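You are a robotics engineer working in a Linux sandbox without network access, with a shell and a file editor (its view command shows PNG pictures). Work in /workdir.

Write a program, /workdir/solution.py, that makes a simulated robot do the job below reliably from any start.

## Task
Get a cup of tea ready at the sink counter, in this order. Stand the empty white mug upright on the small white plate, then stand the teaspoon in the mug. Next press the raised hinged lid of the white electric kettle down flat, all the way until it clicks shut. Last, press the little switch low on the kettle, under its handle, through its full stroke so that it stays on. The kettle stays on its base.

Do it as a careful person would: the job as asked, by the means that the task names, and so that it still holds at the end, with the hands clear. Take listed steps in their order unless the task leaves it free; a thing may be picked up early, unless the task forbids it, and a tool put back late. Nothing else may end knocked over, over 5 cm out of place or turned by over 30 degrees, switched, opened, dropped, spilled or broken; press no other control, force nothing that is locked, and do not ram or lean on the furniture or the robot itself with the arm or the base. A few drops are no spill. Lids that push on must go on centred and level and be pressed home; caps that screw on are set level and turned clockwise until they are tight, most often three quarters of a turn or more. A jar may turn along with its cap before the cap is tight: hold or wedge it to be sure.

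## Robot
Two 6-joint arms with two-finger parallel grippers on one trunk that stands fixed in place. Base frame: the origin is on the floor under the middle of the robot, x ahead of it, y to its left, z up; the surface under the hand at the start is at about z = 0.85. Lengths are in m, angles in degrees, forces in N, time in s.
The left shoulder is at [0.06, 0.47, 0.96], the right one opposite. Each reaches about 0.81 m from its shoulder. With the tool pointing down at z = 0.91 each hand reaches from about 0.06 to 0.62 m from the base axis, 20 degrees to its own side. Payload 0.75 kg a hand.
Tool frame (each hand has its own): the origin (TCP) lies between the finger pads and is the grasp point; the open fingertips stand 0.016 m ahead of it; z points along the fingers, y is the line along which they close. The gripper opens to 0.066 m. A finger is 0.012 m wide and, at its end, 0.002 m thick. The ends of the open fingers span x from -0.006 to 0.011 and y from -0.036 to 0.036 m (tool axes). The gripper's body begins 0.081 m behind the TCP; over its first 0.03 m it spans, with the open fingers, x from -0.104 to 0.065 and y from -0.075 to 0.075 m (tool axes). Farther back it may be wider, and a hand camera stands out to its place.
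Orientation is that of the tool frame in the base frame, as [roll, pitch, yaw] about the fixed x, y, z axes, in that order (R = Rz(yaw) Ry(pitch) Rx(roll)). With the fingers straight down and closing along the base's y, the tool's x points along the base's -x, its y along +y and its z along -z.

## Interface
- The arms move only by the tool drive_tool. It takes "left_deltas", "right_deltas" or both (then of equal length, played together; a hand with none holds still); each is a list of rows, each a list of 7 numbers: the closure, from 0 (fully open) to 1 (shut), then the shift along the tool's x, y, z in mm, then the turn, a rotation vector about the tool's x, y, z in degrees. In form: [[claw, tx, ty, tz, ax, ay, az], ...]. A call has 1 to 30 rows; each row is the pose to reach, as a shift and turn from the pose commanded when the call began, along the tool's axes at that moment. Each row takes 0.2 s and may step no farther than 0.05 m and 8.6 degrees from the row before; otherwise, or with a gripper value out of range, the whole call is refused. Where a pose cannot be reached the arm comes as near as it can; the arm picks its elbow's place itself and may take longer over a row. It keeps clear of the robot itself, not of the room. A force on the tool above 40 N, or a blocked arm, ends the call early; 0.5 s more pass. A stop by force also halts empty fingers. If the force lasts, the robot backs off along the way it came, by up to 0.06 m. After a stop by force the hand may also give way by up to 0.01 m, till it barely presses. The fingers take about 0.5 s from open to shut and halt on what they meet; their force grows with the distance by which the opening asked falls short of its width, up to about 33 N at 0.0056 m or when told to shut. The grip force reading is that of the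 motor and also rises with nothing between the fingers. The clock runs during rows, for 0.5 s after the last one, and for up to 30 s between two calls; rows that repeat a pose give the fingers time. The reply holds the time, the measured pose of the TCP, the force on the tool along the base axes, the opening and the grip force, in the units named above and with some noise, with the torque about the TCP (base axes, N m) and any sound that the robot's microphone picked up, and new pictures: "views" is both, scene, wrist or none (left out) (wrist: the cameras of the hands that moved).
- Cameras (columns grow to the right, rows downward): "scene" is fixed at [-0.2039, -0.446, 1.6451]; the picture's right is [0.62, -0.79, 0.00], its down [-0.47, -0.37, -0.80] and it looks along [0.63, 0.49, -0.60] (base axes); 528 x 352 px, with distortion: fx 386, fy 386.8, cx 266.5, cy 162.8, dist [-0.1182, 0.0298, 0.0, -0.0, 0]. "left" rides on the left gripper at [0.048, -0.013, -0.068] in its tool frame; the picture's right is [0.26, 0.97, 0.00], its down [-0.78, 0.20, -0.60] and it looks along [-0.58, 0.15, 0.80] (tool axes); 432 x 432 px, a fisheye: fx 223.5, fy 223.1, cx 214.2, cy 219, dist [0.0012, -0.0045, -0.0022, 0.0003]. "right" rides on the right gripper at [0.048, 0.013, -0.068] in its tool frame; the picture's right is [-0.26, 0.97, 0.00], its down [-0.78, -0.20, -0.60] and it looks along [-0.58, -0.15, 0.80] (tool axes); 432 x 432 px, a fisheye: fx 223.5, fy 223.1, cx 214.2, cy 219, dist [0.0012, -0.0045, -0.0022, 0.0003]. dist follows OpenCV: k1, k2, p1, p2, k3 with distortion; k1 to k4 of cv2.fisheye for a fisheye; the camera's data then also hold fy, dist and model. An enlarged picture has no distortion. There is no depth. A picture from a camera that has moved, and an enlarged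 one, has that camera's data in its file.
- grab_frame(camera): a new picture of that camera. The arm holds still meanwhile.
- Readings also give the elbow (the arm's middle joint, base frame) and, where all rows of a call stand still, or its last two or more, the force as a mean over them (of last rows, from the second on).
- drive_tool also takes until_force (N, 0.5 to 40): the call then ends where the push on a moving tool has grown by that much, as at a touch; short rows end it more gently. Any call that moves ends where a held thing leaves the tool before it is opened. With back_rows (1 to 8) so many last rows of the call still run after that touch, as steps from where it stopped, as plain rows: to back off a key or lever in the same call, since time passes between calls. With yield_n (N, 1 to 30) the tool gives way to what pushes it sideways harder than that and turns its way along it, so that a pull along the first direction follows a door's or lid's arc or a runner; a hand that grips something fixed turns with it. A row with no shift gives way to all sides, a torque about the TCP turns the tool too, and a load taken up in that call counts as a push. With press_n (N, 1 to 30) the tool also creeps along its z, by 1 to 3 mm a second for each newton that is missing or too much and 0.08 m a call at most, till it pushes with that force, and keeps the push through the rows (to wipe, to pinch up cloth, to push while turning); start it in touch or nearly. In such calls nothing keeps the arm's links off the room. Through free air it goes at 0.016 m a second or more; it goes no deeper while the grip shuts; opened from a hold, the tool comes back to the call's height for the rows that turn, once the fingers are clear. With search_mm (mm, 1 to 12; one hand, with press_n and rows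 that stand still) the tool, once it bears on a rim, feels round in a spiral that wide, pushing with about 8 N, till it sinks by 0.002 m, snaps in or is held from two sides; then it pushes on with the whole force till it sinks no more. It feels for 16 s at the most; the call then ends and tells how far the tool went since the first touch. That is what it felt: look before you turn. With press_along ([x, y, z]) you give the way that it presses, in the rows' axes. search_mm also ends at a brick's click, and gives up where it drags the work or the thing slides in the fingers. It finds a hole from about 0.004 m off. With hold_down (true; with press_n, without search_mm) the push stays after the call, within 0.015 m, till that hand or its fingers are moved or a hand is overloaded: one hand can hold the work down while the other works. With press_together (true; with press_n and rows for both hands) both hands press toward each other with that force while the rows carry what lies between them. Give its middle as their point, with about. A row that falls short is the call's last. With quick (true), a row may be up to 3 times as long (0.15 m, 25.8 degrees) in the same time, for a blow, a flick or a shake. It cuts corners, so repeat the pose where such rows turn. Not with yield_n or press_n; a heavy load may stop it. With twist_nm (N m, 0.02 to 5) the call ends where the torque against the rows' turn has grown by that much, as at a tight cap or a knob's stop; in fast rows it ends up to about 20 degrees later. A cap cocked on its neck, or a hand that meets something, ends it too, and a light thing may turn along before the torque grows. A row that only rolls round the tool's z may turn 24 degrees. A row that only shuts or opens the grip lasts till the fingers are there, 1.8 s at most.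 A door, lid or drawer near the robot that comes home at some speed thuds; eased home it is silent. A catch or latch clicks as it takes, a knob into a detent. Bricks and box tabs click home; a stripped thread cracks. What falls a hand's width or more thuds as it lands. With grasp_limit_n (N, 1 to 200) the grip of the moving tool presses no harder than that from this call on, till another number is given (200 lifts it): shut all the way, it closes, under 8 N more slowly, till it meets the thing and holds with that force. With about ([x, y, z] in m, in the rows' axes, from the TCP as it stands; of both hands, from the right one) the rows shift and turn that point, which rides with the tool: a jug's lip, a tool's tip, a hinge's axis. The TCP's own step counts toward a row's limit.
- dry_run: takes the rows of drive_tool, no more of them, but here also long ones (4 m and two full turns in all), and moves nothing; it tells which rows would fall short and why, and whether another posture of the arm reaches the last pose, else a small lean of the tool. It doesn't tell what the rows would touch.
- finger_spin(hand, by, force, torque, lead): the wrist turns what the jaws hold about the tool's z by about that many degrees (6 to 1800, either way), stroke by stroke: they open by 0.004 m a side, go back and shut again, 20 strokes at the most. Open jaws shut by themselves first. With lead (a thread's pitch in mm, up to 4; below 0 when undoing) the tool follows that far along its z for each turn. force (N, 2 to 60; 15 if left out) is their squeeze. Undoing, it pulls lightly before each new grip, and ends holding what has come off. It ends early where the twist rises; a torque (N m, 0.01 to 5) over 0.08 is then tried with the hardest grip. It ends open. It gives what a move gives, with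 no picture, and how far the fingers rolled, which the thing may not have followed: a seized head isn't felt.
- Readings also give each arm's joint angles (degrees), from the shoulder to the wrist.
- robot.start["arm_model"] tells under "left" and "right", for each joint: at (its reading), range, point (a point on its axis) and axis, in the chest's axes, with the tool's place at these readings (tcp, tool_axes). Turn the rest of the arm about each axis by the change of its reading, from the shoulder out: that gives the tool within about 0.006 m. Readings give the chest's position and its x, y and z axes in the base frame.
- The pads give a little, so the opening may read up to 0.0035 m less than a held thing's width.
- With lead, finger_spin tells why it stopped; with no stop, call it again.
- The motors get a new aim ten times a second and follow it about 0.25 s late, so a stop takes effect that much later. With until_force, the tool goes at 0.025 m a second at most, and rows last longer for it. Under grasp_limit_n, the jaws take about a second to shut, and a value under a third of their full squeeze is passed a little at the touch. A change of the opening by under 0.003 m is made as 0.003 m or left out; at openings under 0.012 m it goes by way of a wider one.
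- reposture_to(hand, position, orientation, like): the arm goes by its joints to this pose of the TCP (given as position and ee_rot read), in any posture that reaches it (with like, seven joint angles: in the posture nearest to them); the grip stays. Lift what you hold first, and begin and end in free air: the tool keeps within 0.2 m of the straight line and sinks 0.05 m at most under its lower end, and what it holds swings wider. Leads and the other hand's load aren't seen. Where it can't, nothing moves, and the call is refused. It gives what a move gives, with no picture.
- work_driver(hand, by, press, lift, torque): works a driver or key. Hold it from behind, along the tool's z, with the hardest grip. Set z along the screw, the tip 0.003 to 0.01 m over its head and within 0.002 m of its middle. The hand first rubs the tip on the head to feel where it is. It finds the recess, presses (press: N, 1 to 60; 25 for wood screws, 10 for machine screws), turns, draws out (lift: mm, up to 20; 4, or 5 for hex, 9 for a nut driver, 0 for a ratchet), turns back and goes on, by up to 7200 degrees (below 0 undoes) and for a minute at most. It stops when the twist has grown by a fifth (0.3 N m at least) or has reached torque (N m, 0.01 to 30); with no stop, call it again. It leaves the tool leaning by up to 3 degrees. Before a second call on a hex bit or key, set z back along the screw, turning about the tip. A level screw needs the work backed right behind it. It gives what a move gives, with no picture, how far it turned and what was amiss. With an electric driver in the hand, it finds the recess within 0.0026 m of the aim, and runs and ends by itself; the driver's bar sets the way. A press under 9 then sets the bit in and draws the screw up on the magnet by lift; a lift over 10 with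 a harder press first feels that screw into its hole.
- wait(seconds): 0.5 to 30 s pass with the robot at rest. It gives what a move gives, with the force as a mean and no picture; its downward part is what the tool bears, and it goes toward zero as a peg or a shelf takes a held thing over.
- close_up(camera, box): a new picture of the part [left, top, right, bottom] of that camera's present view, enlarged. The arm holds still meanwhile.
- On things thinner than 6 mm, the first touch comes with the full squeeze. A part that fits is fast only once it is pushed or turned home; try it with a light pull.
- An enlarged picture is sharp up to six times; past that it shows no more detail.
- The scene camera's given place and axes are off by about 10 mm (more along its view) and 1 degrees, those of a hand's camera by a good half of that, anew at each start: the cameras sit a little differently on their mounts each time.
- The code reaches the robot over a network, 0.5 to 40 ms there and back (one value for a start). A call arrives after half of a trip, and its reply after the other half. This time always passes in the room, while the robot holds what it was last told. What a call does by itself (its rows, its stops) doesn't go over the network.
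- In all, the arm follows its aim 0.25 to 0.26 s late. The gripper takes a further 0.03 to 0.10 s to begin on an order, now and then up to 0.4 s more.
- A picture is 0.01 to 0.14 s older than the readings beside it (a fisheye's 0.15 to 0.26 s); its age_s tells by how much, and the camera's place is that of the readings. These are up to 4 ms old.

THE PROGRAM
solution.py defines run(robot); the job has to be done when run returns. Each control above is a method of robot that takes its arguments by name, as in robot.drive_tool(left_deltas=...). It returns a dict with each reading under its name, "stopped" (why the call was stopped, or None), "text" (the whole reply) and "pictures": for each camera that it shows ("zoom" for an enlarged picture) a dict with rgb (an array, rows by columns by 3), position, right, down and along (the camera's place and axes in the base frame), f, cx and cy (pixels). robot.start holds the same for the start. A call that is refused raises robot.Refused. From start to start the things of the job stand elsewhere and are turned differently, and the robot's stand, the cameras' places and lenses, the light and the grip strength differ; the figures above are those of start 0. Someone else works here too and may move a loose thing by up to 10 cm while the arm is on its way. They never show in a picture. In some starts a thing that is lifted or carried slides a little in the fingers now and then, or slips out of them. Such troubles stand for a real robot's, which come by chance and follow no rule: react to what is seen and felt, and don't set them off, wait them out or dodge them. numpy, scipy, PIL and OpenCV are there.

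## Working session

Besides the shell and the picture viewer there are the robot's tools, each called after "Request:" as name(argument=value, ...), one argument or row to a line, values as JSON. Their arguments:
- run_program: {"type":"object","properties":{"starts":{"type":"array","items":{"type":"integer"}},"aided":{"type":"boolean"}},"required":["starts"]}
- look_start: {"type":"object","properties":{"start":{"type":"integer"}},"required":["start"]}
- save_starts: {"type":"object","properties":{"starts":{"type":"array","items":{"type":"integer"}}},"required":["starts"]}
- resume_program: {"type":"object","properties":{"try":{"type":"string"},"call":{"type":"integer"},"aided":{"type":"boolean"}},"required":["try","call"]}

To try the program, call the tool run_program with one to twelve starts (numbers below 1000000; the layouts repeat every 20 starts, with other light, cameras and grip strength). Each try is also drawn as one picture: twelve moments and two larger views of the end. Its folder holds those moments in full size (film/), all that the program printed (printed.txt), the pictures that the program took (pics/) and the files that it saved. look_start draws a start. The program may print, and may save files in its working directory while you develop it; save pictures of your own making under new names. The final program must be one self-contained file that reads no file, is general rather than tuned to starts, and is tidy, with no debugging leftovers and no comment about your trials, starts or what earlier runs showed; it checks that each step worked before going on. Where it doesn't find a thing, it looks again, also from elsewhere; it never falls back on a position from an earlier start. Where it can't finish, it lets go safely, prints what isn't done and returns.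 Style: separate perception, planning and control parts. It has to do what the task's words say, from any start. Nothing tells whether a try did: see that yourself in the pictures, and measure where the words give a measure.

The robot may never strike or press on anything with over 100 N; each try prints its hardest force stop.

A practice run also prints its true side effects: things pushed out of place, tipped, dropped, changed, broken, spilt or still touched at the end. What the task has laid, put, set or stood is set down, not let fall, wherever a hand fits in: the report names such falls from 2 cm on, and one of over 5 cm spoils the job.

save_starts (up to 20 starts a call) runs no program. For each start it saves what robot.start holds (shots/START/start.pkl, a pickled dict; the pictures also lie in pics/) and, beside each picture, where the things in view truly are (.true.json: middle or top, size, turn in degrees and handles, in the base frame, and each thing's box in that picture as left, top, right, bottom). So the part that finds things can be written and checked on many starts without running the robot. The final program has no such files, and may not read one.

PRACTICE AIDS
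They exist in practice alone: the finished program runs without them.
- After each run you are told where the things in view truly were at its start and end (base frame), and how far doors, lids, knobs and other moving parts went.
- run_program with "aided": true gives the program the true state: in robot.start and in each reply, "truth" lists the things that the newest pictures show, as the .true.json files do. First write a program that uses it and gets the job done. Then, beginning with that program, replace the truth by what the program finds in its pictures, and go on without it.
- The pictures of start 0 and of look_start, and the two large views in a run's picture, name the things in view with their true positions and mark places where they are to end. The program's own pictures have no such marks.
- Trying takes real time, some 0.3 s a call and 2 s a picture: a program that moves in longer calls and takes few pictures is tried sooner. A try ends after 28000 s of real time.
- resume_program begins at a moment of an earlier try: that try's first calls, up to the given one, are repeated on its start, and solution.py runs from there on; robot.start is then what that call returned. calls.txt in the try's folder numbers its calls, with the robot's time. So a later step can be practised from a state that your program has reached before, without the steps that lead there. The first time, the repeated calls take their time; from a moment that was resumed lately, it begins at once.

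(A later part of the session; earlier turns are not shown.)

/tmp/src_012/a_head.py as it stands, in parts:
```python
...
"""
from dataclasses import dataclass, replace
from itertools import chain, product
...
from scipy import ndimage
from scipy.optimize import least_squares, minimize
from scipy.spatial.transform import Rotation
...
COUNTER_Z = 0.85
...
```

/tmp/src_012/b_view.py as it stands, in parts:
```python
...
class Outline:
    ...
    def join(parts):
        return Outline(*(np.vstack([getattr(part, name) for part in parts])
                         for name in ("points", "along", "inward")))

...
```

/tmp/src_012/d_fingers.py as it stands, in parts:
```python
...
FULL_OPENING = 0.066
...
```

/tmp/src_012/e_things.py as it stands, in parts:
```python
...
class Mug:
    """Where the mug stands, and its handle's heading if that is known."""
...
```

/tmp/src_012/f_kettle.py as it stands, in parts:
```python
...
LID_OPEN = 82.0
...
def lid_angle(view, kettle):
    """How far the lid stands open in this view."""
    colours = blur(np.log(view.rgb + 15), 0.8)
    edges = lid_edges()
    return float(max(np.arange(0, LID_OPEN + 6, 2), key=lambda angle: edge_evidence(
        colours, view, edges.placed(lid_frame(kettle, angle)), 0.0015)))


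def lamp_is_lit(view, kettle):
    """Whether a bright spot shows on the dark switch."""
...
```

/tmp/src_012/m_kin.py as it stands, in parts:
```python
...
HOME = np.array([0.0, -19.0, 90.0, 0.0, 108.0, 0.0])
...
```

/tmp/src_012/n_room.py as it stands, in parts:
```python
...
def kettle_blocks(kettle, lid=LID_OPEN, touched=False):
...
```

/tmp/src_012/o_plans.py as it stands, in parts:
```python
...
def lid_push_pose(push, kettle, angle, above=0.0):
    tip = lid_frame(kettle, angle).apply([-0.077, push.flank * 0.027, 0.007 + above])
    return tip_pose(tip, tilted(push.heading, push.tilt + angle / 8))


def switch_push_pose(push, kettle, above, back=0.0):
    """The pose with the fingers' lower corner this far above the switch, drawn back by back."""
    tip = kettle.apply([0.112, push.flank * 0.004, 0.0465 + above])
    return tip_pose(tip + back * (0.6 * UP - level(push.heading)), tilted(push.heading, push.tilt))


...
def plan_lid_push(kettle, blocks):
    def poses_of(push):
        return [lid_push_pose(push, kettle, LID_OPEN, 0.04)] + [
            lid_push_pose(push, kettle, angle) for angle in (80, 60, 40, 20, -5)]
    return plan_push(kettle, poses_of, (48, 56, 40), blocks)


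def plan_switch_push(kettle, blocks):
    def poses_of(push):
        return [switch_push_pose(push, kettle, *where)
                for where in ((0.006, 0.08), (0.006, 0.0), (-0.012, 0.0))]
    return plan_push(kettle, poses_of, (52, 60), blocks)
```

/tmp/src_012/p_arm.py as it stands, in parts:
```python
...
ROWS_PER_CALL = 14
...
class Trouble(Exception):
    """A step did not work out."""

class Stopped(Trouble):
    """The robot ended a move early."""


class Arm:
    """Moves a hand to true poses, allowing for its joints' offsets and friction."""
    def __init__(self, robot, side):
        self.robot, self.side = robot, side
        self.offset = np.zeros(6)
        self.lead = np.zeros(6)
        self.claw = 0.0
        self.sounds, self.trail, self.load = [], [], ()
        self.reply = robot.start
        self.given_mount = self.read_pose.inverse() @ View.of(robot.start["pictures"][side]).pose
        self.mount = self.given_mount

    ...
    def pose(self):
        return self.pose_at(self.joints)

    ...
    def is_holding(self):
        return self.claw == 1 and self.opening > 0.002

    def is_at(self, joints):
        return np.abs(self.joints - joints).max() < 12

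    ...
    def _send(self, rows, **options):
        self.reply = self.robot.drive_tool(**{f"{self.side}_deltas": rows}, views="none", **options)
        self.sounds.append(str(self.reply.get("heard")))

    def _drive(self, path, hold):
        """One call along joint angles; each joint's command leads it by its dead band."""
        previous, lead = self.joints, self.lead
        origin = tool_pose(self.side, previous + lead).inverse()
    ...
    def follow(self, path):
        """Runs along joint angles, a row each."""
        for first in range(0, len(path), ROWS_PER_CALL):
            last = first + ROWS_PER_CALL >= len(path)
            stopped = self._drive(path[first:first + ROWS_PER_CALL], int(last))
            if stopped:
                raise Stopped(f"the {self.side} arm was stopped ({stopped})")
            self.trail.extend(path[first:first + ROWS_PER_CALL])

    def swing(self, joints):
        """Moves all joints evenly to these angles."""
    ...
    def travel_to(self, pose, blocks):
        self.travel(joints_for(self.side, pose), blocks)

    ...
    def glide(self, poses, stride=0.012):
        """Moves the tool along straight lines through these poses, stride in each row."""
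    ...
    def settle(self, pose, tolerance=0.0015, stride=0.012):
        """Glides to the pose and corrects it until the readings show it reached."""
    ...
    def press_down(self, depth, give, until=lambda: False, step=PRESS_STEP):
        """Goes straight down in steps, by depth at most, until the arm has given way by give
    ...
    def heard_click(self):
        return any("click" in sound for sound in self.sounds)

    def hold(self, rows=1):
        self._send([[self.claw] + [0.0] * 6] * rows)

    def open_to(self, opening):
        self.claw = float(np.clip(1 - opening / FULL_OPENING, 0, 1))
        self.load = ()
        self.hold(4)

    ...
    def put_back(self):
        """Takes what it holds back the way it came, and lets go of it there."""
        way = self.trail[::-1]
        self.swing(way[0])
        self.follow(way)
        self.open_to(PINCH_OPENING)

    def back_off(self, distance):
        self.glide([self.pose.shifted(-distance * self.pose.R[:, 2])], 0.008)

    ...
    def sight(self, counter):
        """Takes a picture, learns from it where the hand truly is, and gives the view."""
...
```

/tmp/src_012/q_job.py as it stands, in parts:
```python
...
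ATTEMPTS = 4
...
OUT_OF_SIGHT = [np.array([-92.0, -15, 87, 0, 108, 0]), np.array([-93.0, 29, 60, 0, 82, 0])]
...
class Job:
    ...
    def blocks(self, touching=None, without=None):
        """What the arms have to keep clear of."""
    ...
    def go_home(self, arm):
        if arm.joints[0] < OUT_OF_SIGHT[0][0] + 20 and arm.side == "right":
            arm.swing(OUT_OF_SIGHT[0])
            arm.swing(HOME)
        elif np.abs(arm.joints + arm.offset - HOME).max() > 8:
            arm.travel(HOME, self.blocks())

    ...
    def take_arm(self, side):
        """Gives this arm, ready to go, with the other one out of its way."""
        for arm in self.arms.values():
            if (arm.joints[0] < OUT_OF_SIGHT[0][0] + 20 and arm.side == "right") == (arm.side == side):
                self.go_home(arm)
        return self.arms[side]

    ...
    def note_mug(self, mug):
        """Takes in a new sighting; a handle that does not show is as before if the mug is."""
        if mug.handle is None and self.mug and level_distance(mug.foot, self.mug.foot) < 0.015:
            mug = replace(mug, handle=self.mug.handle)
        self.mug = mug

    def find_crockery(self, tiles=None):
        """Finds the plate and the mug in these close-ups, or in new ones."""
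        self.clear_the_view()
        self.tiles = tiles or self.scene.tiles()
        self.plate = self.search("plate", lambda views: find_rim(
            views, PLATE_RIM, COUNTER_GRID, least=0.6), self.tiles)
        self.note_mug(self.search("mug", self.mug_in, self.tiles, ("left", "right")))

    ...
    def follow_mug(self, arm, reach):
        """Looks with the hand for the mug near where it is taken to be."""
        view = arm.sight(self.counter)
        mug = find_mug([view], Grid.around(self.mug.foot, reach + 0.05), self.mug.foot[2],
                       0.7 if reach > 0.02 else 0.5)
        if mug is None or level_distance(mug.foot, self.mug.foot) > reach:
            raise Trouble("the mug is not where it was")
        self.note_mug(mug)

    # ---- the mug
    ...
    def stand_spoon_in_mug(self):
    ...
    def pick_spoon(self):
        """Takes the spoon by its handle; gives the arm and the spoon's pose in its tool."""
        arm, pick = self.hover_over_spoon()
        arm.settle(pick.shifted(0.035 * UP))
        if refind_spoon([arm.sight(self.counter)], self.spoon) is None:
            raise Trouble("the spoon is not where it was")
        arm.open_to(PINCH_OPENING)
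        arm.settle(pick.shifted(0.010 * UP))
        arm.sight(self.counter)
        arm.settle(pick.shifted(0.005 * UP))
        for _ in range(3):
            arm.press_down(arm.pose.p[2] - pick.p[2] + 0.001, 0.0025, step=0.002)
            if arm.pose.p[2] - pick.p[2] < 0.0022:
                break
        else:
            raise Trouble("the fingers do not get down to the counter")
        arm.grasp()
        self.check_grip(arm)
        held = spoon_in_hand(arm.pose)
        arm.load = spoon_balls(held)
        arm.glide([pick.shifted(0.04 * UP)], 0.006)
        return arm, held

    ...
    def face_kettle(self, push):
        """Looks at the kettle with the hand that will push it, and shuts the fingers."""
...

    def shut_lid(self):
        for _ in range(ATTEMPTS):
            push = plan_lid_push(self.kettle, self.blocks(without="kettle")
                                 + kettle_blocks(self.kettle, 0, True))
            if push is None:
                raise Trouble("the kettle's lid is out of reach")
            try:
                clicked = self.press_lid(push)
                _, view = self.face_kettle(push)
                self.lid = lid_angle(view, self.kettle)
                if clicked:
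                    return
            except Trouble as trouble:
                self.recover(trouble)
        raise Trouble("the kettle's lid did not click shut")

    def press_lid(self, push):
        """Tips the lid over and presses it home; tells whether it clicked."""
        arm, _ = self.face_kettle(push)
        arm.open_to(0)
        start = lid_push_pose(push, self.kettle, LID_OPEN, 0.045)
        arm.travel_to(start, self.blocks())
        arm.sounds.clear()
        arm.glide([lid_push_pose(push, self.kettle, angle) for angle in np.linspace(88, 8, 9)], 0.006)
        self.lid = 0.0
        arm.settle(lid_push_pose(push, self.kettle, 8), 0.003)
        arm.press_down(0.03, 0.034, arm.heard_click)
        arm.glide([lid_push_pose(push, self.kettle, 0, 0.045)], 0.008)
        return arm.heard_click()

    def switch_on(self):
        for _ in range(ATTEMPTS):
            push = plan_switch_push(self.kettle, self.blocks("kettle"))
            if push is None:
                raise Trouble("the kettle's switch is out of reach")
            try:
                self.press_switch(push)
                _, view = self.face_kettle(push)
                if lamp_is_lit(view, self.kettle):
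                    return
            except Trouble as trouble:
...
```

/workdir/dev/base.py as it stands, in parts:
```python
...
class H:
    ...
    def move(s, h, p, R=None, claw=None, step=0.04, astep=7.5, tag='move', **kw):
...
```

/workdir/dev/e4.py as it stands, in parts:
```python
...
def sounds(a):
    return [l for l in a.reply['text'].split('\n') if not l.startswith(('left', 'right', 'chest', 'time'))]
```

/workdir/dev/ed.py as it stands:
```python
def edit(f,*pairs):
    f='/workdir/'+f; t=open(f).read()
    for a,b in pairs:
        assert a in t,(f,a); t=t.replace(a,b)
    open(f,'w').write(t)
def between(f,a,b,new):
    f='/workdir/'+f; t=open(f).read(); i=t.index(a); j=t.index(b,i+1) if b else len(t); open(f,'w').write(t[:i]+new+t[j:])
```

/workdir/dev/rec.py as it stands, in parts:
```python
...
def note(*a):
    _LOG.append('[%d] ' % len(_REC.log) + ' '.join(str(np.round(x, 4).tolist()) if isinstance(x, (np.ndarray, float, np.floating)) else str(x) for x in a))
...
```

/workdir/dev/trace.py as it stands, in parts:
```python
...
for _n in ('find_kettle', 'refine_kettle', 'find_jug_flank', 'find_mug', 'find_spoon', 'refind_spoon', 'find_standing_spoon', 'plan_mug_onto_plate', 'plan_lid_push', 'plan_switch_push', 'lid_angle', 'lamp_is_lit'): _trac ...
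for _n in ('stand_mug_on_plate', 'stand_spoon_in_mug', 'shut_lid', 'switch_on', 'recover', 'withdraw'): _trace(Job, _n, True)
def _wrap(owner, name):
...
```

```bash
cd /workdir; for r in runs/01[0-2]_*; do echo -n "${r#runs/}: "; grep -h "lid_angle\|lamp_is" $r/notes.txt | awk '{printf "%s ", $3}'; grep -h "press [0-9]\{2,3\}\." $r/notes.txt | tail -2 | awk '{printf "| n%d %s ", NF-3, $NF}'; echo; done; cat dev/mk.sh dev/ed.py dev/rec.py
```

```text
010_start1: | n3 62.1/10 
010_start10: | n4 54.3/13 | n3 62.1/11 
010_start15: | n3 54.6/8 | n3 62.9/17 
010_start19: 0 True | n8 222.9/15* | n4 39.2/4* 
010_start3: 4 True | n12 221.1/14* | n4 36.6/4* 
010_start4: 2 True | n6 226.3/12* | n4 40.1/6* 
010_start7: 4 True | n10 224.1/17* | n6 38.0/3* 
010_start8: 2 True | n5 223.2/16* | n6 35.5/4* 
011_start1: 4 True | n3 228.0/10* | n4 38.6/4* 
011_start10: 0 True | n6 223.4/12* | n4 41.2/5* 
011_start15: 2 True | n5 224.0/15* | n4 40.2/4* 
011_start19: | n3 56.0/7 | n5 60.6/13 
012_start10: 0 True | n7 224.0/14* | n7 39.0/4* 
012_start11: 2 True | n5 224.2/16* | n6 38.0/4* 
012_start12: 4 True | n5 225.3/10* | n5 38.2/4* 
012_start19: 0 True | n4 223.7/12* | n5 37.4/4* 
012_start2: 4 True | n4 225.4/2* | n5 38.6/6* 
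012_start9: | n3 62.7/0 
#!/bin/bash
cd /workdir; cat src/*.py "$@" dev/trace.py dev/rec.py > solution.py; python -m py_compile solution.py && python -m pyflakes solution.py 2>/dev/null | head
def edit(f,*pairs):
    f='/workdir/'+f; t=open(f).read()
    for a,b in pairs:
        assert a in t,(f,a); t=t.replace(a,b)
    open(f,'w').write(t)
def between(f,a,b,new):
    f='/workdir/'+f; t=open(f).read(); i=t.index(a); j=t.index(b,i+1) if b else len(t); open(f,'w').write(t[:i]+new+t[j:])
# ---- dev recorder (not part of the final program)
import pickle as _pk, traceback as _tb, builtins as _bi
class _Rec:
    def __init__(s, robot): s._r = robot; s.start = robot.start; s.Refused = robot.Refused; s.log = []
    def __getattr__(s, name):
        f = getattr(s._r, name)
        def g(**kw):
            rep = f(**kw); s.log.append((name, kw, rep)); return rep
        return g
_LOG = []
def note(*a):
    _LOG.append('[%d] ' % len(_REC.log) + ' '.join(str(np.round(x, 4).tolist()) if isinstance(x, (np.ndarray, float, np.floating)) else str(x) for x in a))
def keep(name, *a):
    _KEEP.append((name, len(_REC.log), [(x.p, x.R) if isinstance(x, Pose) else x for x in a]))
_KEEP = []
_run = run
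def run(robot):
    global _REC
    _REC = _Rec(robot); del _LOG[:]; del _KEEP[:]
    try: _run(_REC)
    except Exception: print(_tb.format_exc()[-900:])
    finally:
        open('notes.txt', 'w').write('\n'.join(_LOG) + '\n')
        _pk.dump((robot.start, _REC.log, _KEEP), open('rec.pkl', 'wb'))
```

```bash
cd /workdir; python3 - <<'EOF'
import sys; sys.path.insert(0,'dev')
from ed import *
edit('src/a_head.py',("from dataclasses import","from contextlib import suppress\nfrom dataclasses import"),("least_squares, minimize","least_squares"))
edit('src/p_arm.py',
('''class Stopped(Trouble):
    """The robot ended a move early."""


''',''),
("        self.sounds, self.trail, self.load = [], [], ()\n","        self.sounds, self.trail, self.load = [], None, ()\n"),
("return self.claw == 1 and self.opening > 0.002","return self.trail is not None and self.opening > 0.002"),
('''        self.reply = self.robot.drive_tool(**{f"{self.side}_deltas": rows}, views="none", **options)
''','''        try:
            self.reply = self.robot.drive_tool(**{f"{self.side}_deltas": rows}, views="none",
                                               **options)
        except self.robot.Refused as refusal:
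            raise Trouble(f"the {self.side} arm refused a move") from refusal
'''),
('''            last = first + ROWS_PER_CALL >= len(path)
            stopped = self._drive(path[first:first + ROWS_PER_CALL], int(last))
            if stopped:
                raise Stopped(f"the {self.side} arm was stopped ({stopped})")
            self.trail.extend(path[first:first + ROWS_PER_CALL])
''','''            part = path[first:first + ROWS_PER_CALL]
            self._drive(part, hold=int(first + len(part) == len(path)))
            if self.trail is not None:
                self.trail.extend(part)
'''),
('''            self.lead = np.zeros(6)
        return self.reply["stopped"]
''','''            self.lead = np.zeros(6)
            raise Trouble(f"the {self.side} arm met something, or lost what it held")
'''),
("        self.load = ()\n        self.hold(4)","        self.trail, self.load = None, ()\n        self.hold(4)"),
('''        """Takes what it holds back the way it came, and lets go of it there."""
        way = self.trail[::-1]
        self.swing(way[0])
        self.follow(way)
''','''        """Takes what it holds back the way it came, as far as it can, and sets it down."""
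        way = self.trail[::-1]
        with suppress(Trouble):
            self.swing(way[0])
            self.follow(way)
        with suppress(Trouble):
            self.press_down(self.pose.p[2] - COUNTER_Z, 0.002)
'''),
)
edit('src/q_job.py',
('''            raise Trouble("the mug is not where it was")
        self.note_mug(mug)
''','''            raise Trouble("the mug is not where it was")
        self.note_mug(mug if reach > 0.02 else Mug(mug.foot, self.mug.handle))
'''),
('''        else:
            raise Trouble("the fingers do not get down to the counter")
''','''        if arm.pose.p[2] - pick.p[2] > 0.0045:
            raise Trouble("the fingers do not get down to the counter")
'''))
between('src/q_job.py','    def shut_lid(self):',None,'''    def shut_lid(self):
        for arm in self.arms.values():
            arm.sounds.clear()
        if not any(self.attempt(self.press_lid) for _ in range(ATTEMPTS)):
            raise Trouble("the kettle's lid did not click shut")

    def press_lid(self):
        """Tips the lid over and presses it home; tells whether it is shut."""
        push = plan_lid_push(self.kettle, self.blocks(without="kettle")
                             + kettle_blocks(self.kettle, 0, True))
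        if push is None:
            raise Trouble("the kettle's lid is out of reach")
        arm, _ = self.face_kettle(push)
        arm.open_to(0)
        arm.travel_to(lid_push_pose(push, self.kettle, LID_OPEN, 0.045), self.blocks())
        arm.glide([lid_push_pose(push, self.kettle, angle) for angle in range(88, 7, -10)], 0.006)
        self.lid = 0.0
        arm.settle(lid_push_pose(push, self.kettle, 8), 0.003)
        arm.press_down(0.03, 0.034, arm.heard_click)
        arm.glide([lid_push_pose(push, self.kettle, 0, 0.045)], 0.008)
        _, view = self.face_kettle(push)
        self.lid = lid_angle(view, self.kettle)
        return self.lid < (15 if arm.heard_click() else 3)

    def switch_on(self):
        if not any(self.attempt(self.press_switch) for _ in range(ATTEMPTS)):
            raise Trouble("the kettle's switch did not stay on")

    def press_switch(self):
        """Presses the switch down; tells whether its lamp stays lit."""
        push = plan_switch_push(self.kettle, self.blocks("kettle"))
        if push is None:
            raise Trouble("the kettle's switch is out of reach")
        arm = self.take_arm(push.side)
        arm.open_to(FULL_OPENING)
        arm.travel_to(switch_push_pose(push, self.kettle, 0.006, 0.10), self.blocks())
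        arm.sight(self.counter)
        arm.open_to(0)
        arm.settle(switch_push_pose(push, self.kettle, 0.006, 0.035))
        arm.sight(self.counter)
        arm.settle(switch_push_pose(push, self.kettle, 0.006, 0.020))
        arm.settle(switch_push_pose(push, self.kettle, 0.006), 0.002, 0.005)
        arm.sounds.clear()
        arm.press_down(0.026, 0.030, arm.heard_click)
        arm.glide([switch_push_pose(push, self.kettle, 0.002, 0.005),
                   switch_push_pose(push, self.kettle, 0.004, 0.08)], 0.008)
        _, view = self.face_kettle(push)
        return lamp_is_lit(view, self.kettle)

    # ---- trouble, and the end

    def attempt(self, move):
        """Gives what the move gives, or None after letting go because of trouble in it."""
        try:
            return move()
        except Trouble as trouble:
            print(f"Beginning this step again, because {trouble}.")
            self.let_go()
            return None

    def let_go(self):
        """Puts back what a hand still holds, and draws the hands away from things."""
        for arm in self.arms.values():
            if arm.is_holding:
                arm.put_back()
            if not (arm.is_at(HOME) or arm.is_at(OUT_OF_SIGHT[-1])):
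                with suppress(Trouble):
                    arm.back_off(0.07)

    def check_crockery(self):
        """Looks whether mug and spoon still stand as they should, and sets them right if not."""
        self.find_crockery()
        self.stand_spoon_in_mug()

    def withdraw(self):
        with suppress(Trouble):
            self.let_go()
        for arm in self.arms.values():
            with suppress(Trouble):
                self.go_home(arm)


def run(robot):
    job = Job(robot)
    steps = [("finding the things", job.survey),
             ("standing the mug on the plate", job.stand_mug_on_plate),
             ("standing the spoon in the mug", job.stand_spoon_in_mug),
             ("shutting the kettle's lid", job.shut_lid),
             ("switching the kettle on", job.switch_on),
             ("making sure of mug and spoon", job.check_crockery)]
    for index, (_, step) in enumerate(steps):
        try:
            step()
        except (Trouble, robot.Refused) as trouble:
            print(f"Not done, because {trouble}: " + "; ".join(name for name, _ in steps[index:]))
            break
    else:
        print("Done: mug on the plate, spoon in the mug, lid shut, kettle on.")
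    job.withdraw()
''')
edit('dev/trace.py',("'switch_on', 'recover', 'withdraw'","'switch_on', 'let_go', 'withdraw'"))
open('dev/trace.py','a').write('''def print(*a):
    note('PRINT', *a); __import__('builtins').print(*a)
''')
EOF
grep -n "minimize\|Stopped" src/*.py; sed -n '/def go_home/,/# ---- finding/p' src/q_job.py >/dev/null; bash dev/mk.sh
```

```text
(no output)
```

Request:
run_program(
  starts=[9,34,36,37,38,26,33,20],
)

```text
start 9: the program ran to its end; ended at 301 s after 201 calls; force stops 0; side effects: none; picture: runs/013_start9/film.png
truly, at the start (base frame, m): white mug middle [0.44, 0.177, 0.889], turned 167.0 degrees; small enamel plate middle [0.355, 0.026, 0.859], turned 121.0 degrees; teaspoon middle [0.487, -0.328, 0.853], turned 77.0 degrees; grounds mug top [0.458, 0.173, 0.856], turned 167.0 degrees; kettle lid middle [0.593, -0.125, 1.119], turned to 82.0 degrees (shut 0.0, open 82.0); kettle switch middle [0.602, -0.177, 0.889], turned to 0.0 degrees (shut 0.0, open 14.0); water jug middle [0.416, -0.6, 0.925], turned 0.0 degrees; sponge middle [0.281, -0.379, 0.87]; sink tap middle [0.603, 0.46, 1.053], turned to 0.0 degrees (shut 0.0, open 120.0); immersion heater middle [0.448, -0.48, 0.867], turned 180.0 degrees; coffee bean jar lid middle [0.26, -0.76, 0.964], turned -90.0 degrees; coffee bean jar middle [0.26, -0.76, 0.909], turned -90.0 degrees; sink blind winder middle [0.652, -0.426, 1.344], turned to 0.0 degrees (shut 0.0, open 1440.0); immersion heater plug middle [0.688, -0.55, 1.0], turned -90.0 degrees; kettle base plug middle [0.688, -0.36, 1.0], turned -90.0 degrees; immersion heater switch middle [0.67, -0.66, 0.993], turned to -0.0 degrees (shut 0.0, open 55.0)
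truly, at the end (base frame, m): white mug middle [0.34, 0.035, 0.894], turned 152.0 degrees; small enamel plate middle [0.355, 0.026, 0.859], turned 121.0 degrees; teaspoon middle [0.376, 0.031, 0.915], turned -162.0 degrees; grounds mug top [0.357, 0.026, 0.861], turned 152.0 degrees; kettle lid middle [0.584, -0.077, 1.066], turned to -0.0 degrees (shut 0.0, open 82.0); kettle switch middle [0.602, -0.175, 0.88], turned to 14.0 degrees (shut 0.0, open 14.0); water jug middle [0.416, -0.6, 0.925], turned 0.0 degrees; sponge middle [0.281, -0.379, 0.87]; sink tap middle [0.603, 0.46, 1.053], turned to 0.0 degrees (shut 0.0, open 120.0); immersion heater middle [0.448, -0.48, 0.867], turned 180.0 degrees; coffee bean jar lid middle [0.26, -0.76, 0.964], turned -90.0 degrees; coffee bean jar middle [0.26, -0.76, 0.909], turned -90.0 degrees; sink blind winder middle [0.652, -0.426, 1.344], turned to 0.0 degrees (shut 0.0, open 1440.0); immersion heater plug middle [0.688, -0.55, 1.0], turned -90.0 degrees; kettle base plug middle [0.688, -0.36, 1.0], turned -90.0 degrees; immersion heater switch middle [0.67, -0.66, 0.993], turned to -0.0 degrees (shut 0.0, open 55.0)
truly, parts that move: kettle lid turns from 0 (shut) to 82 (open) degrees: 82 at the start, -0 to 82 on the way, -0 at the end; kettle switch turns from 0 (shut) to 14 (open) degrees: 0 at the start, 0 to 14 on the way, 14 at the end; sink tap turns from 0 (shut) to 120 (open) degrees: 0 at the start, 0 to 0 on the way, 0 at the end; sink blind winder turns from 0 (shut) to 1440 (open) degrees: 0 at the start, 0 to 0 on the way, 0 at the end; immersion heater switch turns from 0 (shut) to 55 (open) degrees: -0 at the start, -0 to -0 on the way, -0 at the end
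Done: mug on the plate, spoon in the mug, lid shut, kettle on.

start 34: the program ran to its end; ended at 199 s after 131 calls; force stops 0; side effects: none; picture: runs/013_start34/film.png
truly, at the start (base frame, m): white mug middle [0.483, 0.272, 0.889], turned -14.0 degrees; small enamel plate middle [0.348, -0.089, 0.862], turned 160.0 degrees; teaspoon middle [0.442, -0.297, 0.853], turned 46.0 degrees; grounds mug top [0.465, 0.276, 0.856], turned -14.0 degrees; kettle lid middle [0.593, -0.075, 1.119], turned to 82.0 degrees (shut 0.0, open 82.0); kettle switch middle [0.602, -0.127, 0.889], turned to 0.0 degrees (shut 0.0, open 14.0); water jug middle [0.416, -0.55, 0.925], turned 0.0 degrees; coffee bean jar lid middle [0.26, -0.71, 0.964], turned -90.0 degrees; sponge middle [0.281, -0.329, 0.87]; sink tap middle [0.603, 0.51, 1.053], turned to 0.0 degrees (shut 0.0, open 120.0); immersion heater middle [0.448, -0.43, 0.867], turned 180.0 degrees; coffee bean jar middle [0.26, -0.71, 0.909], turned -90.0 degrees; sink blind winder middle [0.652, -0.376, 1.344], turned to 0.0 degrees (shut 0.0, open 1440.0); immersion heater plug middle [0.688, -0.5, 1.0], turned -90.0 degrees; ground coffee jar lid middle [0.25, -0.82, 0.934], turned -90.0 degrees; immersion heater switch middle [0.67, -0.61, 0.993], turned to -0.0 degrees (shut 0.0, open 55.0)
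truly, at the end (base frame, m): white mug middle [0.364, -0.104, 0.896], turned -51.0 degrees; small enamel plate middle [0.348, -0.089, 0.862], turned 160.0 degrees; teaspoon middle [0.377, -0.084, 0.919], turned -168.0 degrees; grounds mug top [0.351, -0.089, 0.863], turned -51.0 degrees; kettle lid middle [0.593, -0.075, 1.119], turned to 82.0 degrees (shut 0.0, open 82.0); kettle switch middle [0.602, -0.127, 0.889], turned to 0.0 degrees (shut 0.0, open 14.0); water jug middle [0.416, -0.55, 0.925], turned 0.0 degrees; coffee bean jar lid middle [0.26, -0.71, 0.964], turned -90.0 degrees; sink tap middle [0.603, 0.51, 1.053], turned to 0.0 degrees (shut 0.0, open 120.0); sponge middle [0.281, -0.329, 0.87]; immersion heater middle [0.448, -0.43, 0.867], turned 180.0 degrees; coffee bean jar middle [0.26, -0.71, 0.909], turned -90.0 degrees; sink blind winder middle [0.652, -0.376, 1.344], turned to 0.0 degrees (shut 0.0, open 1440.0); immersion heater plug middle [0.688, -0.5, 1.0], turned -90.0 degrees; ground coffee jar lid middle [0.25, -0.82, 0.934], turned -90.0 degrees; immersion heater switch middle [0.67, -0.61, 0.993], turned to -0.0 degrees (shut 0.0, open 55.0)
truly, parts that move: kettle lid turns from 0 (shut) to 82 (open) degrees: 82 at the start, 82 to 82 on the way, 82 at the end; kettle switch turns from 0 (shut) to 14 (open) degrees: 0 at the start, 0 to 0 on the way, 0 at the end; sink tap turns from 0 (shut) to 120 (open) degrees: 0 at the start, 0 to 0 on the way, 0 at the end; sink blind winder turns from 0 (shut) to 1440 (open) degrees: 0 at the start, 0 to 0 on the way, 0 at the end; immersion heater switch turns from 0 (shut) to 55 (open) degrees: -0 at the start, -0 to -0 on the way, -0 at the end
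Beginning this step again, because the kettle's lid is out of reach.
Beginning this step again, because the kettle's lid is out of reach.
Beginning this step again, because the kettle's lid is out of reach.
Beginning this step again, because the kettle's lid is out of reach.
Not done, because the kettle's lid did not click shut: shutting the kettle's lid; switching the kettle on; making sure of mug and spoon

start 36: the program ran to its end; ended at 318 s after 220 calls; force stops 0; side effects: none; picture: runs/013_start36/film.png
truly, at the start (base frame, m): white mug middle [0.42, 0.252, 0.889], turned -23.0 degrees; small enamel plate middle [0.357, -0.027, 0.859], turned -116.0 degrees; teaspoon middle [0.411, -0.251, 0.853], turned 12.0 degrees; kettle lid middle [0.593, -0.075, 1.119], turned to 82.0 degrees (shut 0.0, open 82.0); kettle switch middle [0.602, -0.127, 0.889], turned to 0.0 degrees (shut 0.0, open 14.0); water jug middle [0.416, -0.55, 0.925], turned 0.0 degrees; coffee bean jar lid middle [0.26, -0.71, 0.964], turned -90.0 degrees; sponge middle [0.281, -0.329, 0.87]; sink tap middle [0.603, 0.51, 1.053], turned to 0.0 degrees (shut 0.0, open 120.0); immersion heater middle [0.448, -0.43, 0.867], turned 180.0 degrees; coffee bean jar middle [0.26, -0.71, 0.909], turned -90.0 degrees; sink blind winder middle [0.652, -0.376, 1.344], turned to 0.0 degrees (shut 0.0, open 1440.0); immersion heater plug middle [0.688, -0.5, 1.0], turned -90.0 degrees; ground coffee jar lid middle [0.25, -0.82, 0.934], turned -90.0 degrees; immersion heater switch middle [0.67, -0.61, 0.993], turned to -0.0 degrees (shut 0.0, open 55.0); kettle base plug middle [0.688, -0.31, 1.0], turned -90.0 degrees
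truly, at the end (base frame, m): white mug middle [0.368, -0.042, 0.894], turned -51.0 degrees; small enamel plate middle [0.357, -0.027, 0.859], turned -116.0 degrees; teaspoon middle [0.354, -0.01, 0.914], turned -86.0 degrees; grounds mug top [0.356, -0.028, 0.861], turned -51.0 degrees; kettle lid middle [0.584, -0.029, 1.065], turned to -0.0 degrees (shut 0.0, open 82.0); kettle switch middle [0.604, -0.125, 0.879], turned to 14.0 degrees (shut 0.0, open 14.0); water jug middle [0.416, -0.55, 0.925], turned 0.0 degrees; sink tap middle [0.603, 0.51, 1.053], turned to 0.0 degrees (shut 0.0, open 120.0); coffee bean jar lid middle [0.26, -0.71, 0.964], turned -90.0 degrees; sponge middle [0.281, -0.329, 0.87]; immersion heater middle [0.448, -0.43, 0.867], turned 180.0 degrees; coffee bean jar middle [0.26, -0.71, 0.909], turned -90.0 degrees; sink blind winder middle [0.652, -0.376, 1.344], turned to 0.0 degrees (shut 0.0, open 1440.0); immersion heater plug middle [0.688, -0.5, 1.0], turned -90.0 degrees; ground coffee jar lid middle [0.25, -0.82, 0.934], turned -90.0 degrees; immersion heater switch middle [0.67, -0.61, 0.993], turned to -0.0 degrees (shut 0.0, open 55.0)
truly, parts that move: kettle lid turns from 0 (shut) to 82 (open) degrees: 82 at the start, -0 to 82 on the way, -0 at the end; kettle switch turns from 0 (shut) to 14 (open) degrees: 0 at the start, 0 to 14 on the way, 14 at the end; sink tap turns from 0 (shut) to 120 (open) degrees: 0 at the start, 0 to 0 on the way, 0 at the end; sink blind winder turns from 0 (shut) to 1440 (open) degrees: 0 at the start, 0 to 0 on the way, 0 at the end; immersion heater switch turns from 0 (shut) to 55 (open) degrees: -0 at the start, -0 to -0 on the way, -0 at the end; coffee mill crank turns from 0 (shut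) to 360 (open) degrees: 0 at the start, 0 to 0 on the way, 0 at the end
Done: mug on the plate, spoon in the mug, lid shut, kettle on.

start 37: the program ran to its end; ended at 415 s after 280 calls; force stops 0; side effects: none; picture: runs/013_start37/film.png
truly, at the start (base frame, m): white mug middle [0.486, 0.175, 0.889], turned -150.0 degrees; small enamel plate middle [0.351, -0.144, 0.862], turned 179.0 degrees; teaspoon middle [0.499, -0.246, 0.853], turned 120.0 degrees; grounds mug top [0.502, 0.184, 0.856], turned -150.0 degrees; kettle lid middle [0.593, -0.125, 1.119], turned to 82.0 degrees (shut 0.0, open 82.0); kettle switch middle [0.602, -0.177, 0.889], turned to 0.0 degrees (shut 0.0, open 14.0); water jug middle [0.416, -0.6, 0.925], turned 0.0 degrees; sponge middle [0.281, -0.379, 0.87]; sink tap middle [0.603, 0.46, 1.053], turned to 0.0 degrees (shut 0.0, open 120.0); immersion heater middle [0.448, -0.48, 0.867], turned 180.0 degrees; coffee bean jar lid middle [0.26, -0.76, 0.964], turned -90.0 degrees; coffee bean jar middle [0.26, -0.76, 0.909], turned -90.0 degrees; sink blind winder middle [0.652, -0.426, 1.344], turned to 0.0 degrees (shut 0.0, open 1440.0); immersion heater plug middle [0.688, -0.55, 1.0], turned -90.0 degrees; kettle base plug middle [0.688, -0.36, 1.0], turned -90.0 degrees; immersion heater switch middle [0.67, -0.66, 0.993], turned to -0.0 degrees (shut 0.0, open 55.0)
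truly, at the end (base frame, m): white mug middle [0.337, -0.138, 0.897], turned 170.0 degrees; small enamel plate middle [0.351, -0.144, 0.862], turned 179.0 degrees; teaspoon middle [0.374, -0.135, 0.916], turned -161.0 degrees; grounds mug top [0.353, -0.141, 0.863], turned 170.0 degrees; kettle lid middle [0.585, -0.077, 1.065], turned to -0.0 degrees (shut 0.0, open 82.0); kettle switch middle [0.605, -0.173, 0.879], turned to 14.0 degrees (shut 0.0, open 14.0); water jug middle [0.416, -0.6, 0.925], turned 0.0 degrees; sponge middle [0.281, -0.379, 0.87]; sink tap middle [0.603, 0.46, 1.053], turned to 0.0 degrees (shut 0.0, open 120.0); immersion heater middle [0.448, -0.48, 0.867], turned 180.0 degrees; coffee bean jar lid middle [0.26, -0.76, 0.964], turned -90.0 degrees; sink blind winder middle [0.652, -0.426, 1.344], turned to 0.0 degrees (shut 0.0, open 1440.0); coffee bean jar middle [0.26, -0.76, 0.909], turned -90.0 degrees; immersion heater plug middle [0.688, -0.55, 1.0], turned -90.0 degrees; kettle base plug middle [0.688, -0.36, 1.0], turned -90.0 degrees; immersion heater switch middle [0.67, -0.66, 0.993], turned to -0.0 degrees (shut 0.0, open 55.0)
truly, parts that move: kettle lid turns from 0 (shut) to 82 (open) degrees: 82 at the start, -0 to 82 on the way, -0 at the end; kettle switch turns from 0 (shut) to 14 (open) degrees: 0 at the start, 0 to 14 on the way, 14 at the end; sink tap turns from 0 (shut) to 120 (open) degrees: 0 at the start, 0 to 0 on the way, 0 at the end; sink blind winder turns from 0 (shut) to 1440 (open) degrees: 0 at the start, 0 to 0 on the way, 0 at the end; immersion heater switch turns from 0 (shut) to 55 (open) degrees: -0 at the start, -0 to -0 on the way, -0 at the end
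Done: mug on the plate, spoon in the mug, lid shut, kettle on.

start 38: the program ran to its end; ended at 296 s after 198 calls; force stops 0; side effects: none; picture: runs/013_start38/film.png
truly, at the start (base frame, m): white mug middle [0.446, 0.224, 0.889], turned 44.0 degrees; small enamel plate middle [0.356, 0.02, 0.859], turned 5.0 degrees; teaspoon middle [0.44, -0.311, 0.853], turned -97.0 degrees; grounds mug top [0.433, 0.211, 0.856], turned 44.0 degrees; kettle lid middle [0.593, -0.125, 1.119], turned to 82.0 degrees (shut 0.0, open 82.0); kettle switch middle [0.602, -0.177, 0.889], turned to 0.0 degrees (shut 0.0, open 14.0); water jug middle [0.416, -0.6, 0.925], turned 0.0 degrees; sponge middle [0.281, -0.379, 0.87]; sink tap middle [0.603, 0.46, 1.053], turned to 0.0 degrees (shut 0.0, open 120.0); immersion heater middle [0.448, -0.48, 0.867], turned 180.0 degrees; coffee bean jar lid middle [0.26, -0.76, 0.964], turned -90.0 degrees; coffee bean jar middle [0.26, -0.76, 0.909], turned -90.0 degrees; sink blind winder middle [0.652, -0.426, 1.344], turned to 0.0 degrees (shut 0.0, open 1440.0); immersion heater plug middle [0.688, -0.55, 1.0], turned -90.0 degrees; kettle base plug middle [0.688, -0.36, 1.0], turned -90.0 degrees; immersion heater switch middle [0.67, -0.66, 0.993], turned to -0.0 degrees (shut 0.0, open 55.0)
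truly, at the end (base frame, m): white mug middle [0.376, 0.03, 0.894], turned 20.0 degrees; small enamel plate middle [0.356, 0.02, 0.859], turned 5.0 degrees; teaspoon middle [0.355, 0.043, 0.915], turned -81.0 degrees; grounds mug top [0.358, 0.024, 0.861], turned 20.0 degrees; kettle lid middle [0.584, -0.073, 1.065], turned to -0.0 degrees (shut 0.0, open 82.0); kettle switch middle [0.604, -0.169, 0.879], turned to 14.0 degrees (shut 0.0, open 14.0); water jug middle [0.416, -0.6, 0.925], turned 0.0 degrees; sponge middle [0.281, -0.379, 0.87]; immersion heater middle [0.448, -0.48, 0.867], turned 180.0 degrees; sink tap middle [0.603, 0.46, 1.053], turned to 0.0 degrees (shut 0.0, open 120.0); coffee bean jar lid middle [0.26, -0.76, 0.964], turned -90.0 degrees; coffee bean jar middle [0.26, -0.76, 0.909], turned -90.0 degrees; sink blind winder middle [0.652, -0.426, 1.344], turned to 0.0 degrees (shut 0.0, open 1440.0); immersion heater plug middle [0.688, -0.55, 1.0], turned -90.0 degrees; kettle base plug middle [0.688, -0.36, 1.0], turned -90.0 degrees; immersion heater switch middle [0.67, -0.66, 0.993], turned to -0.0 degrees (shut 0.0, open 55.0)
truly, parts that move: kettle lid turns from 0 (shut) to 82 (open) degrees: 82 at the start, -0 to 82 on the way, -0 at the end; kettle switch turns from 0 (shut) to 14 (open) degrees: 0 at the start, 0 to 14 on the way, 14 at the end; sink tap turns from 0 (shut) to 120 (open) degrees: 0 at the start, 0 to 0 on the way, 0 at the end; sink blind winder turns from 0 (shut) to 1440 (open) degrees: 0 at the start, 0 to 0 on the way, 0 at the end; immersion heater switch turns from 0 (shut) to 55 (open) degrees: -0 at the start, -0 to -0 on the way, -0 at the end
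Done: mug on the plate, spoon in the mug, lid shut, kettle on.

start 26: the program ran to its end; ended at 293 s after 198 calls; force stops 0; side effects: none; picture: runs/013_start26/film.png
truly, at the start (base frame, m): white mug middle [0.458, 0.108, 0.889], turned -139.0 degrees; small enamel plate middle [0.354, -0.073, 0.86], turned 14.0 degrees; teaspoon middle [0.382, -0.262, 0.853], turned 5.0 degrees; grounds mug top [0.472, 0.12, 0.856], turned -139.0 degrees; kettle lid middle [0.593, -0.125, 1.119], turned to 82.0 degrees (shut 0.0, open 82.0); kettle switch middle [0.602, -0.177, 0.889], turned to 0.0 degrees (shut 0.0, open 14.0); water jug middle [0.416, -0.6, 0.925], turned 0.0 degrees; sponge middle [0.281, -0.379, 0.87]; sink tap middle [0.603, 0.46, 1.053], turned to 0.0 degrees (shut 0.0, open 120.0); immersion heater middle [0.448, -0.48, 0.867], turned 180.0 degrees; coffee bean jar lid middle [0.26, -0.76, 0.964], turned -90.0 degrees; coffee bean jar middle [0.26, -0.76, 0.909], turned -90.0 degrees; sink blind winder middle [0.652, -0.426, 1.344], turned to 0.0 degrees (shut 0.0, open 1440.0); immersion heater plug middle [0.688, -0.55, 1.0], turned -90.0 degrees; kettle base plug middle [0.688, -0.36, 1.0], turned -90.0 degrees; immersion heater switch middle [0.67, -0.66, 0.993], turned to -0.0 degrees (shut 0.0, open 55.0)
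truly, at the end (base frame, m): white mug middle [0.34, -0.078, 0.894], turned -160.0 degrees; small enamel plate middle [0.355, -0.073, 0.859], turned 14.0 degrees; teaspoon middle [0.355, -0.052, 0.915], turned -86.0 degrees; grounds mug top [0.358, -0.072, 0.861], turned -160.0 degrees; kettle lid middle [0.585, -0.078, 1.065], turned to -0.0 degrees (shut 0.0, open 82.0); kettle switch middle [0.602, -0.175, 0.879], turned to 14.0 degrees (shut 0.0, open 14.0); water jug middle [0.416, -0.6, 0.925], turned 0.0 degrees; sponge middle [0.281, -0.379, 0.87]; sink tap middle [0.603, 0.46, 1.053], turned to 0.0 degrees (shut 0.0, open 120.0); immersion heater middle [0.448, -0.48, 0.867], turned 180.0 degrees; coffee bean jar lid middle [0.26, -0.76, 0.964], turned -90.0 degrees; coffee bean jar middle [0.26, -0.76, 0.909], turned -90.0 degrees; sink blind winder middle [0.652, -0.426, 1.344], turned to 0.0 degrees (shut 0.0, open 1440.0); immersion heater plug middle [0.688, -0.55, 1.0], turned -90.0 degrees; kettle base plug middle [0.688, -0.36, 1.0], turned -90.0 degrees; immersion heater switch middle [0.67, -0.66, 0.993], turned to -0.0 degrees (shut 0.0, open 55.0)
truly, parts that move: kettle lid turns from 0 (shut) to 82 (open) degrees: 82 at the start, -0 to 82 on the way, -0 at the end; kettle switch turns from 0 (shut) to 14 (open) degrees: 0 at the start, 0 to 14 on the way, 14 at the end; sink tap turns from 0 (shut) to 120 (open) degrees: 0 at the start, 0 to 0 on the way, 0 at the end; sink blind winder turns from 0 (shut) to 1440 (open) degrees: 0 at the start, 0 to 0 on the way, 0 at the end; immersion heater switch turns from 0 (shut) to 55 (open) degrees: -0 at the start, -0 to -0 on the way, -0 at the end
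Done: mug on the plate, spoon in the mug, lid shut, kettle on.

start 33: the program ran to its end; ended at 286 s after 185 calls; force stops 0; side effects: none; picture: runs/013_start33/film.png
truly, at the start (base frame, m): white mug middle [0.342, 0.23, 0.889], turned -79.0 degrees; small enamel plate middle [0.354, -0.002, 0.859], turned 62.0 degrees; teaspoon middle [0.414, -0.3, 0.853], turned 40.0 degrees; grounds mug top [0.338, 0.248, 0.856], turned -79.0 degrees; kettle lid middle [0.593, -0.075, 1.119], turned to 82.0 degrees (shut 0.0, open 82.0); kettle switch middle [0.602, -0.127, 0.889], turned to 0.0 degrees (shut 0.0, open 14.0); water jug middle [0.416, -0.55, 0.925], turned 0.0 degrees; coffee bean jar lid middle [0.26, -0.71, 0.964], turned -90.0 degrees; sink tap middle [0.603, 0.51, 1.053], turned to 0.0 degrees (shut 0.0, open 120.0); sponge middle [0.281, -0.329, 0.87]; immersion heater middle [0.448, -0.43, 0.867], turned 180.0 degrees; coffee bean jar middle [0.26, -0.71, 0.909], turned -90.0 degrees; sink blind winder middle [0.652, -0.376, 1.344], turned to 0.0 degrees (shut 0.0, open 1440.0); immersion heater plug middle [0.688, -0.5, 1.0], turned -90.0 degrees; ground coffee jar lid middle [0.25, -0.82, 0.934], turned -90.0 degrees; immersion heater switch middle [0.67, -0.61, 0.993], turned to -0.0 degrees (shut 0.0, open 55.0)
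truly, at the end (base frame, m): white mug middle [0.355, -0.021, 0.894], turned -95.0 degrees; small enamel plate middle [0.354, -0.002, 0.859], turned 62.0 degrees; teaspoon middle [0.376, 0.004, 0.915], turned -159.0 degrees; grounds mug top [0.356, -0.002, 0.861], turned -95.0 degrees; kettle lid middle [0.583, -0.029, 1.065], turned to -0.0 degrees (shut 0.0, open 82.0); kettle switch middle [0.603, -0.126, 0.879], turned to 14.0 degrees (shut 0.0, open 14.0); water jug middle [0.416, -0.55, 0.925], turned 0.0 degrees; coffee bean jar lid middle [0.26, -0.71, 0.964], turned -90.0 degrees; sink tap middle [0.603, 0.51, 1.053], turned to 0.0 degrees (shut 0.0, open 120.0); sponge middle [0.281, -0.329, 0.87]; immersion heater middle [0.448, -0.43, 0.867], turned 180.0 degrees; coffee bean jar middle [0.26, -0.71, 0.909], turned -90.0 degrees; sink blind winder middle [0.652, -0.376, 1.344], turned to 0.0 degrees (shut 0.0, open 1440.0); immersion heater plug middle [0.688, -0.5, 1.0], turned -90.0 degrees; ground coffee jar lid middle [0.25, -0.82, 0.934], turned -90.0 degrees; immersion heater switch middle [0.67, -0.61, 0.993], turned to -0.0 degrees (shut 0.0, open 55.0)
truly, parts that move: kettle lid turns from 0 (shut) to 82 (open) degrees: 82 at the start, -0 to 82 on the way, -0 at the end; kettle switch turns from 0 (shut) to 14 (open) degrees: 0 at the start, 0 to 14 on the way, 14 at the end; sink tap turns from 0 (shut) to 120 (open) degrees: 0 at the start, 0 to 0 on the way, 0 at the end; sink blind winder turns from 0 (shut) to 1440 (open) degrees: 0 at the start, 0 to 0 on the way, 0 at the end; immersion heater switch turns from 0 (shut) to 55 (open) degrees: -0 at the start, -0 to -0 on the way, -0 at the end
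Done: mug on the plate, spoon in the mug, lid shut, kettle on.

start 20: the program ran to its end; ended at 316 s after 215 calls; force stops 0; side effects: none; picture: runs/013_start20/film.png
truly, at the start (base frame, m): white mug middle [0.47, 0.12, 0.889], turned -60.0 degrees; small enamel plate middle [0.354, -0.099, 0.86], turned -104.0 degrees; teaspoon middle [0.464, -0.325, 0.853], turned 132.0 degrees; grounds mug top [0.461, 0.136, 0.856], turned -60.0 degrees; kettle lid middle [0.593, -0.125, 1.119], turned to 82.0 degrees (shut 0.0, open 82.0); kettle switch middle [0.602, -0.177, 0.889], turned to 0.0 degrees (shut 0.0, open 14.0); water jug middle [0.416, -0.6, 0.925], turned 0.0 degrees; sponge middle [0.281, -0.379, 0.87]; sink tap middle [0.603, 0.46, 1.053], turned to 0.0 degrees (shut 0.0, open 120.0); immersion heater middle [0.448, -0.48, 0.867], turned 180.0 degrees; coffee bean jar lid middle [0.26, -0.76, 0.964], turned -90.0 degrees; coffee bean jar middle [0.26, -0.76, 0.909], turned -90.0 degrees; sink blind winder middle [0.652, -0.426, 1.344], turned to 0.0 degrees (shut 0.0, open 1440.0); immersion heater plug middle [0.688, -0.55, 1.0], turned -90.0 degrees; kettle base plug middle [0.688, -0.36, 1.0], turned -90.0 degrees; immersion heater switch middle [0.67, -0.66, 0.993], turned to -0.0 degrees (shut 0.0, open 55.0)
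truly, at the end (base frame, m): white mug middle [0.362, -0.118, 0.894], turned -74.0 degrees; small enamel plate middle [0.355, -0.099, 0.859], turned -104.0 degrees; teaspoon middle [0.37, -0.097, 0.911], turned -164.0 degrees; grounds mug top [0.357, -0.1, 0.861], turned -74.0 degrees; kettle lid middle [0.585, -0.079, 1.065], turned to -0.0 degrees (shut 0.0, open 82.0); kettle switch middle [0.603, -0.175, 0.879], turned to 14.0 degrees (shut 0.0, open 14.0); water jug middle [0.416, -0.6, 0.925], turned 0.0 degrees; sponge middle [0.281, -0.379, 0.87]; sink tap middle [0.603, 0.46, 1.053], turned to 0.0 degrees (shut 0.0, open 120.0); immersion heater middle [0.448, -0.48, 0.867], turned 180.0 degrees; coffee bean jar lid middle [0.26, -0.76, 0.964], turned -90.0 degrees; coffee bean jar middle [0.26, -0.76, 0.909], turned -90.0 degrees; sink blind winder middle [0.652, -0.426, 1.344], turned to 0.0 degrees (shut 0.0, open 1440.0); immersion heater plug middle [0.688, -0.55, 1.0], turned -90.0 degrees; kettle base plug middle [0.688, -0.36, 1.0], turned -90.0 degrees; immersion heater switch middle [0.67, -0.66, 0.993], turned to -0.0 degrees (shut 0.0, open 55.0)
truly, parts that move: kettle lid turns from 0 (shut) to 82 (open) degrees: 82 at the start, -0 to 82 on the way, -0 at the end; kettle switch turns from 0 (shut) to 14 (open) degrees: 0 at the start, 0 to 14 on the way, 14 at the end; sink tap turns from 0 (shut) to 120 (open) degrees: 0 at the start, 0 to 0 on the way, 0 at the end; sink blind winder turns from 0 (shut) to 1440 (open) degrees: 0 at the start, 0 to 0 on the way, 0 at the end; immersion heater switch turns from 0 (shut) to 55 (open) degrees: -0 at the start, -0 to -0 on the way, -0 at the end
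Done: mug on the plate, spoon in the mug, lid shut, kettle on.
```

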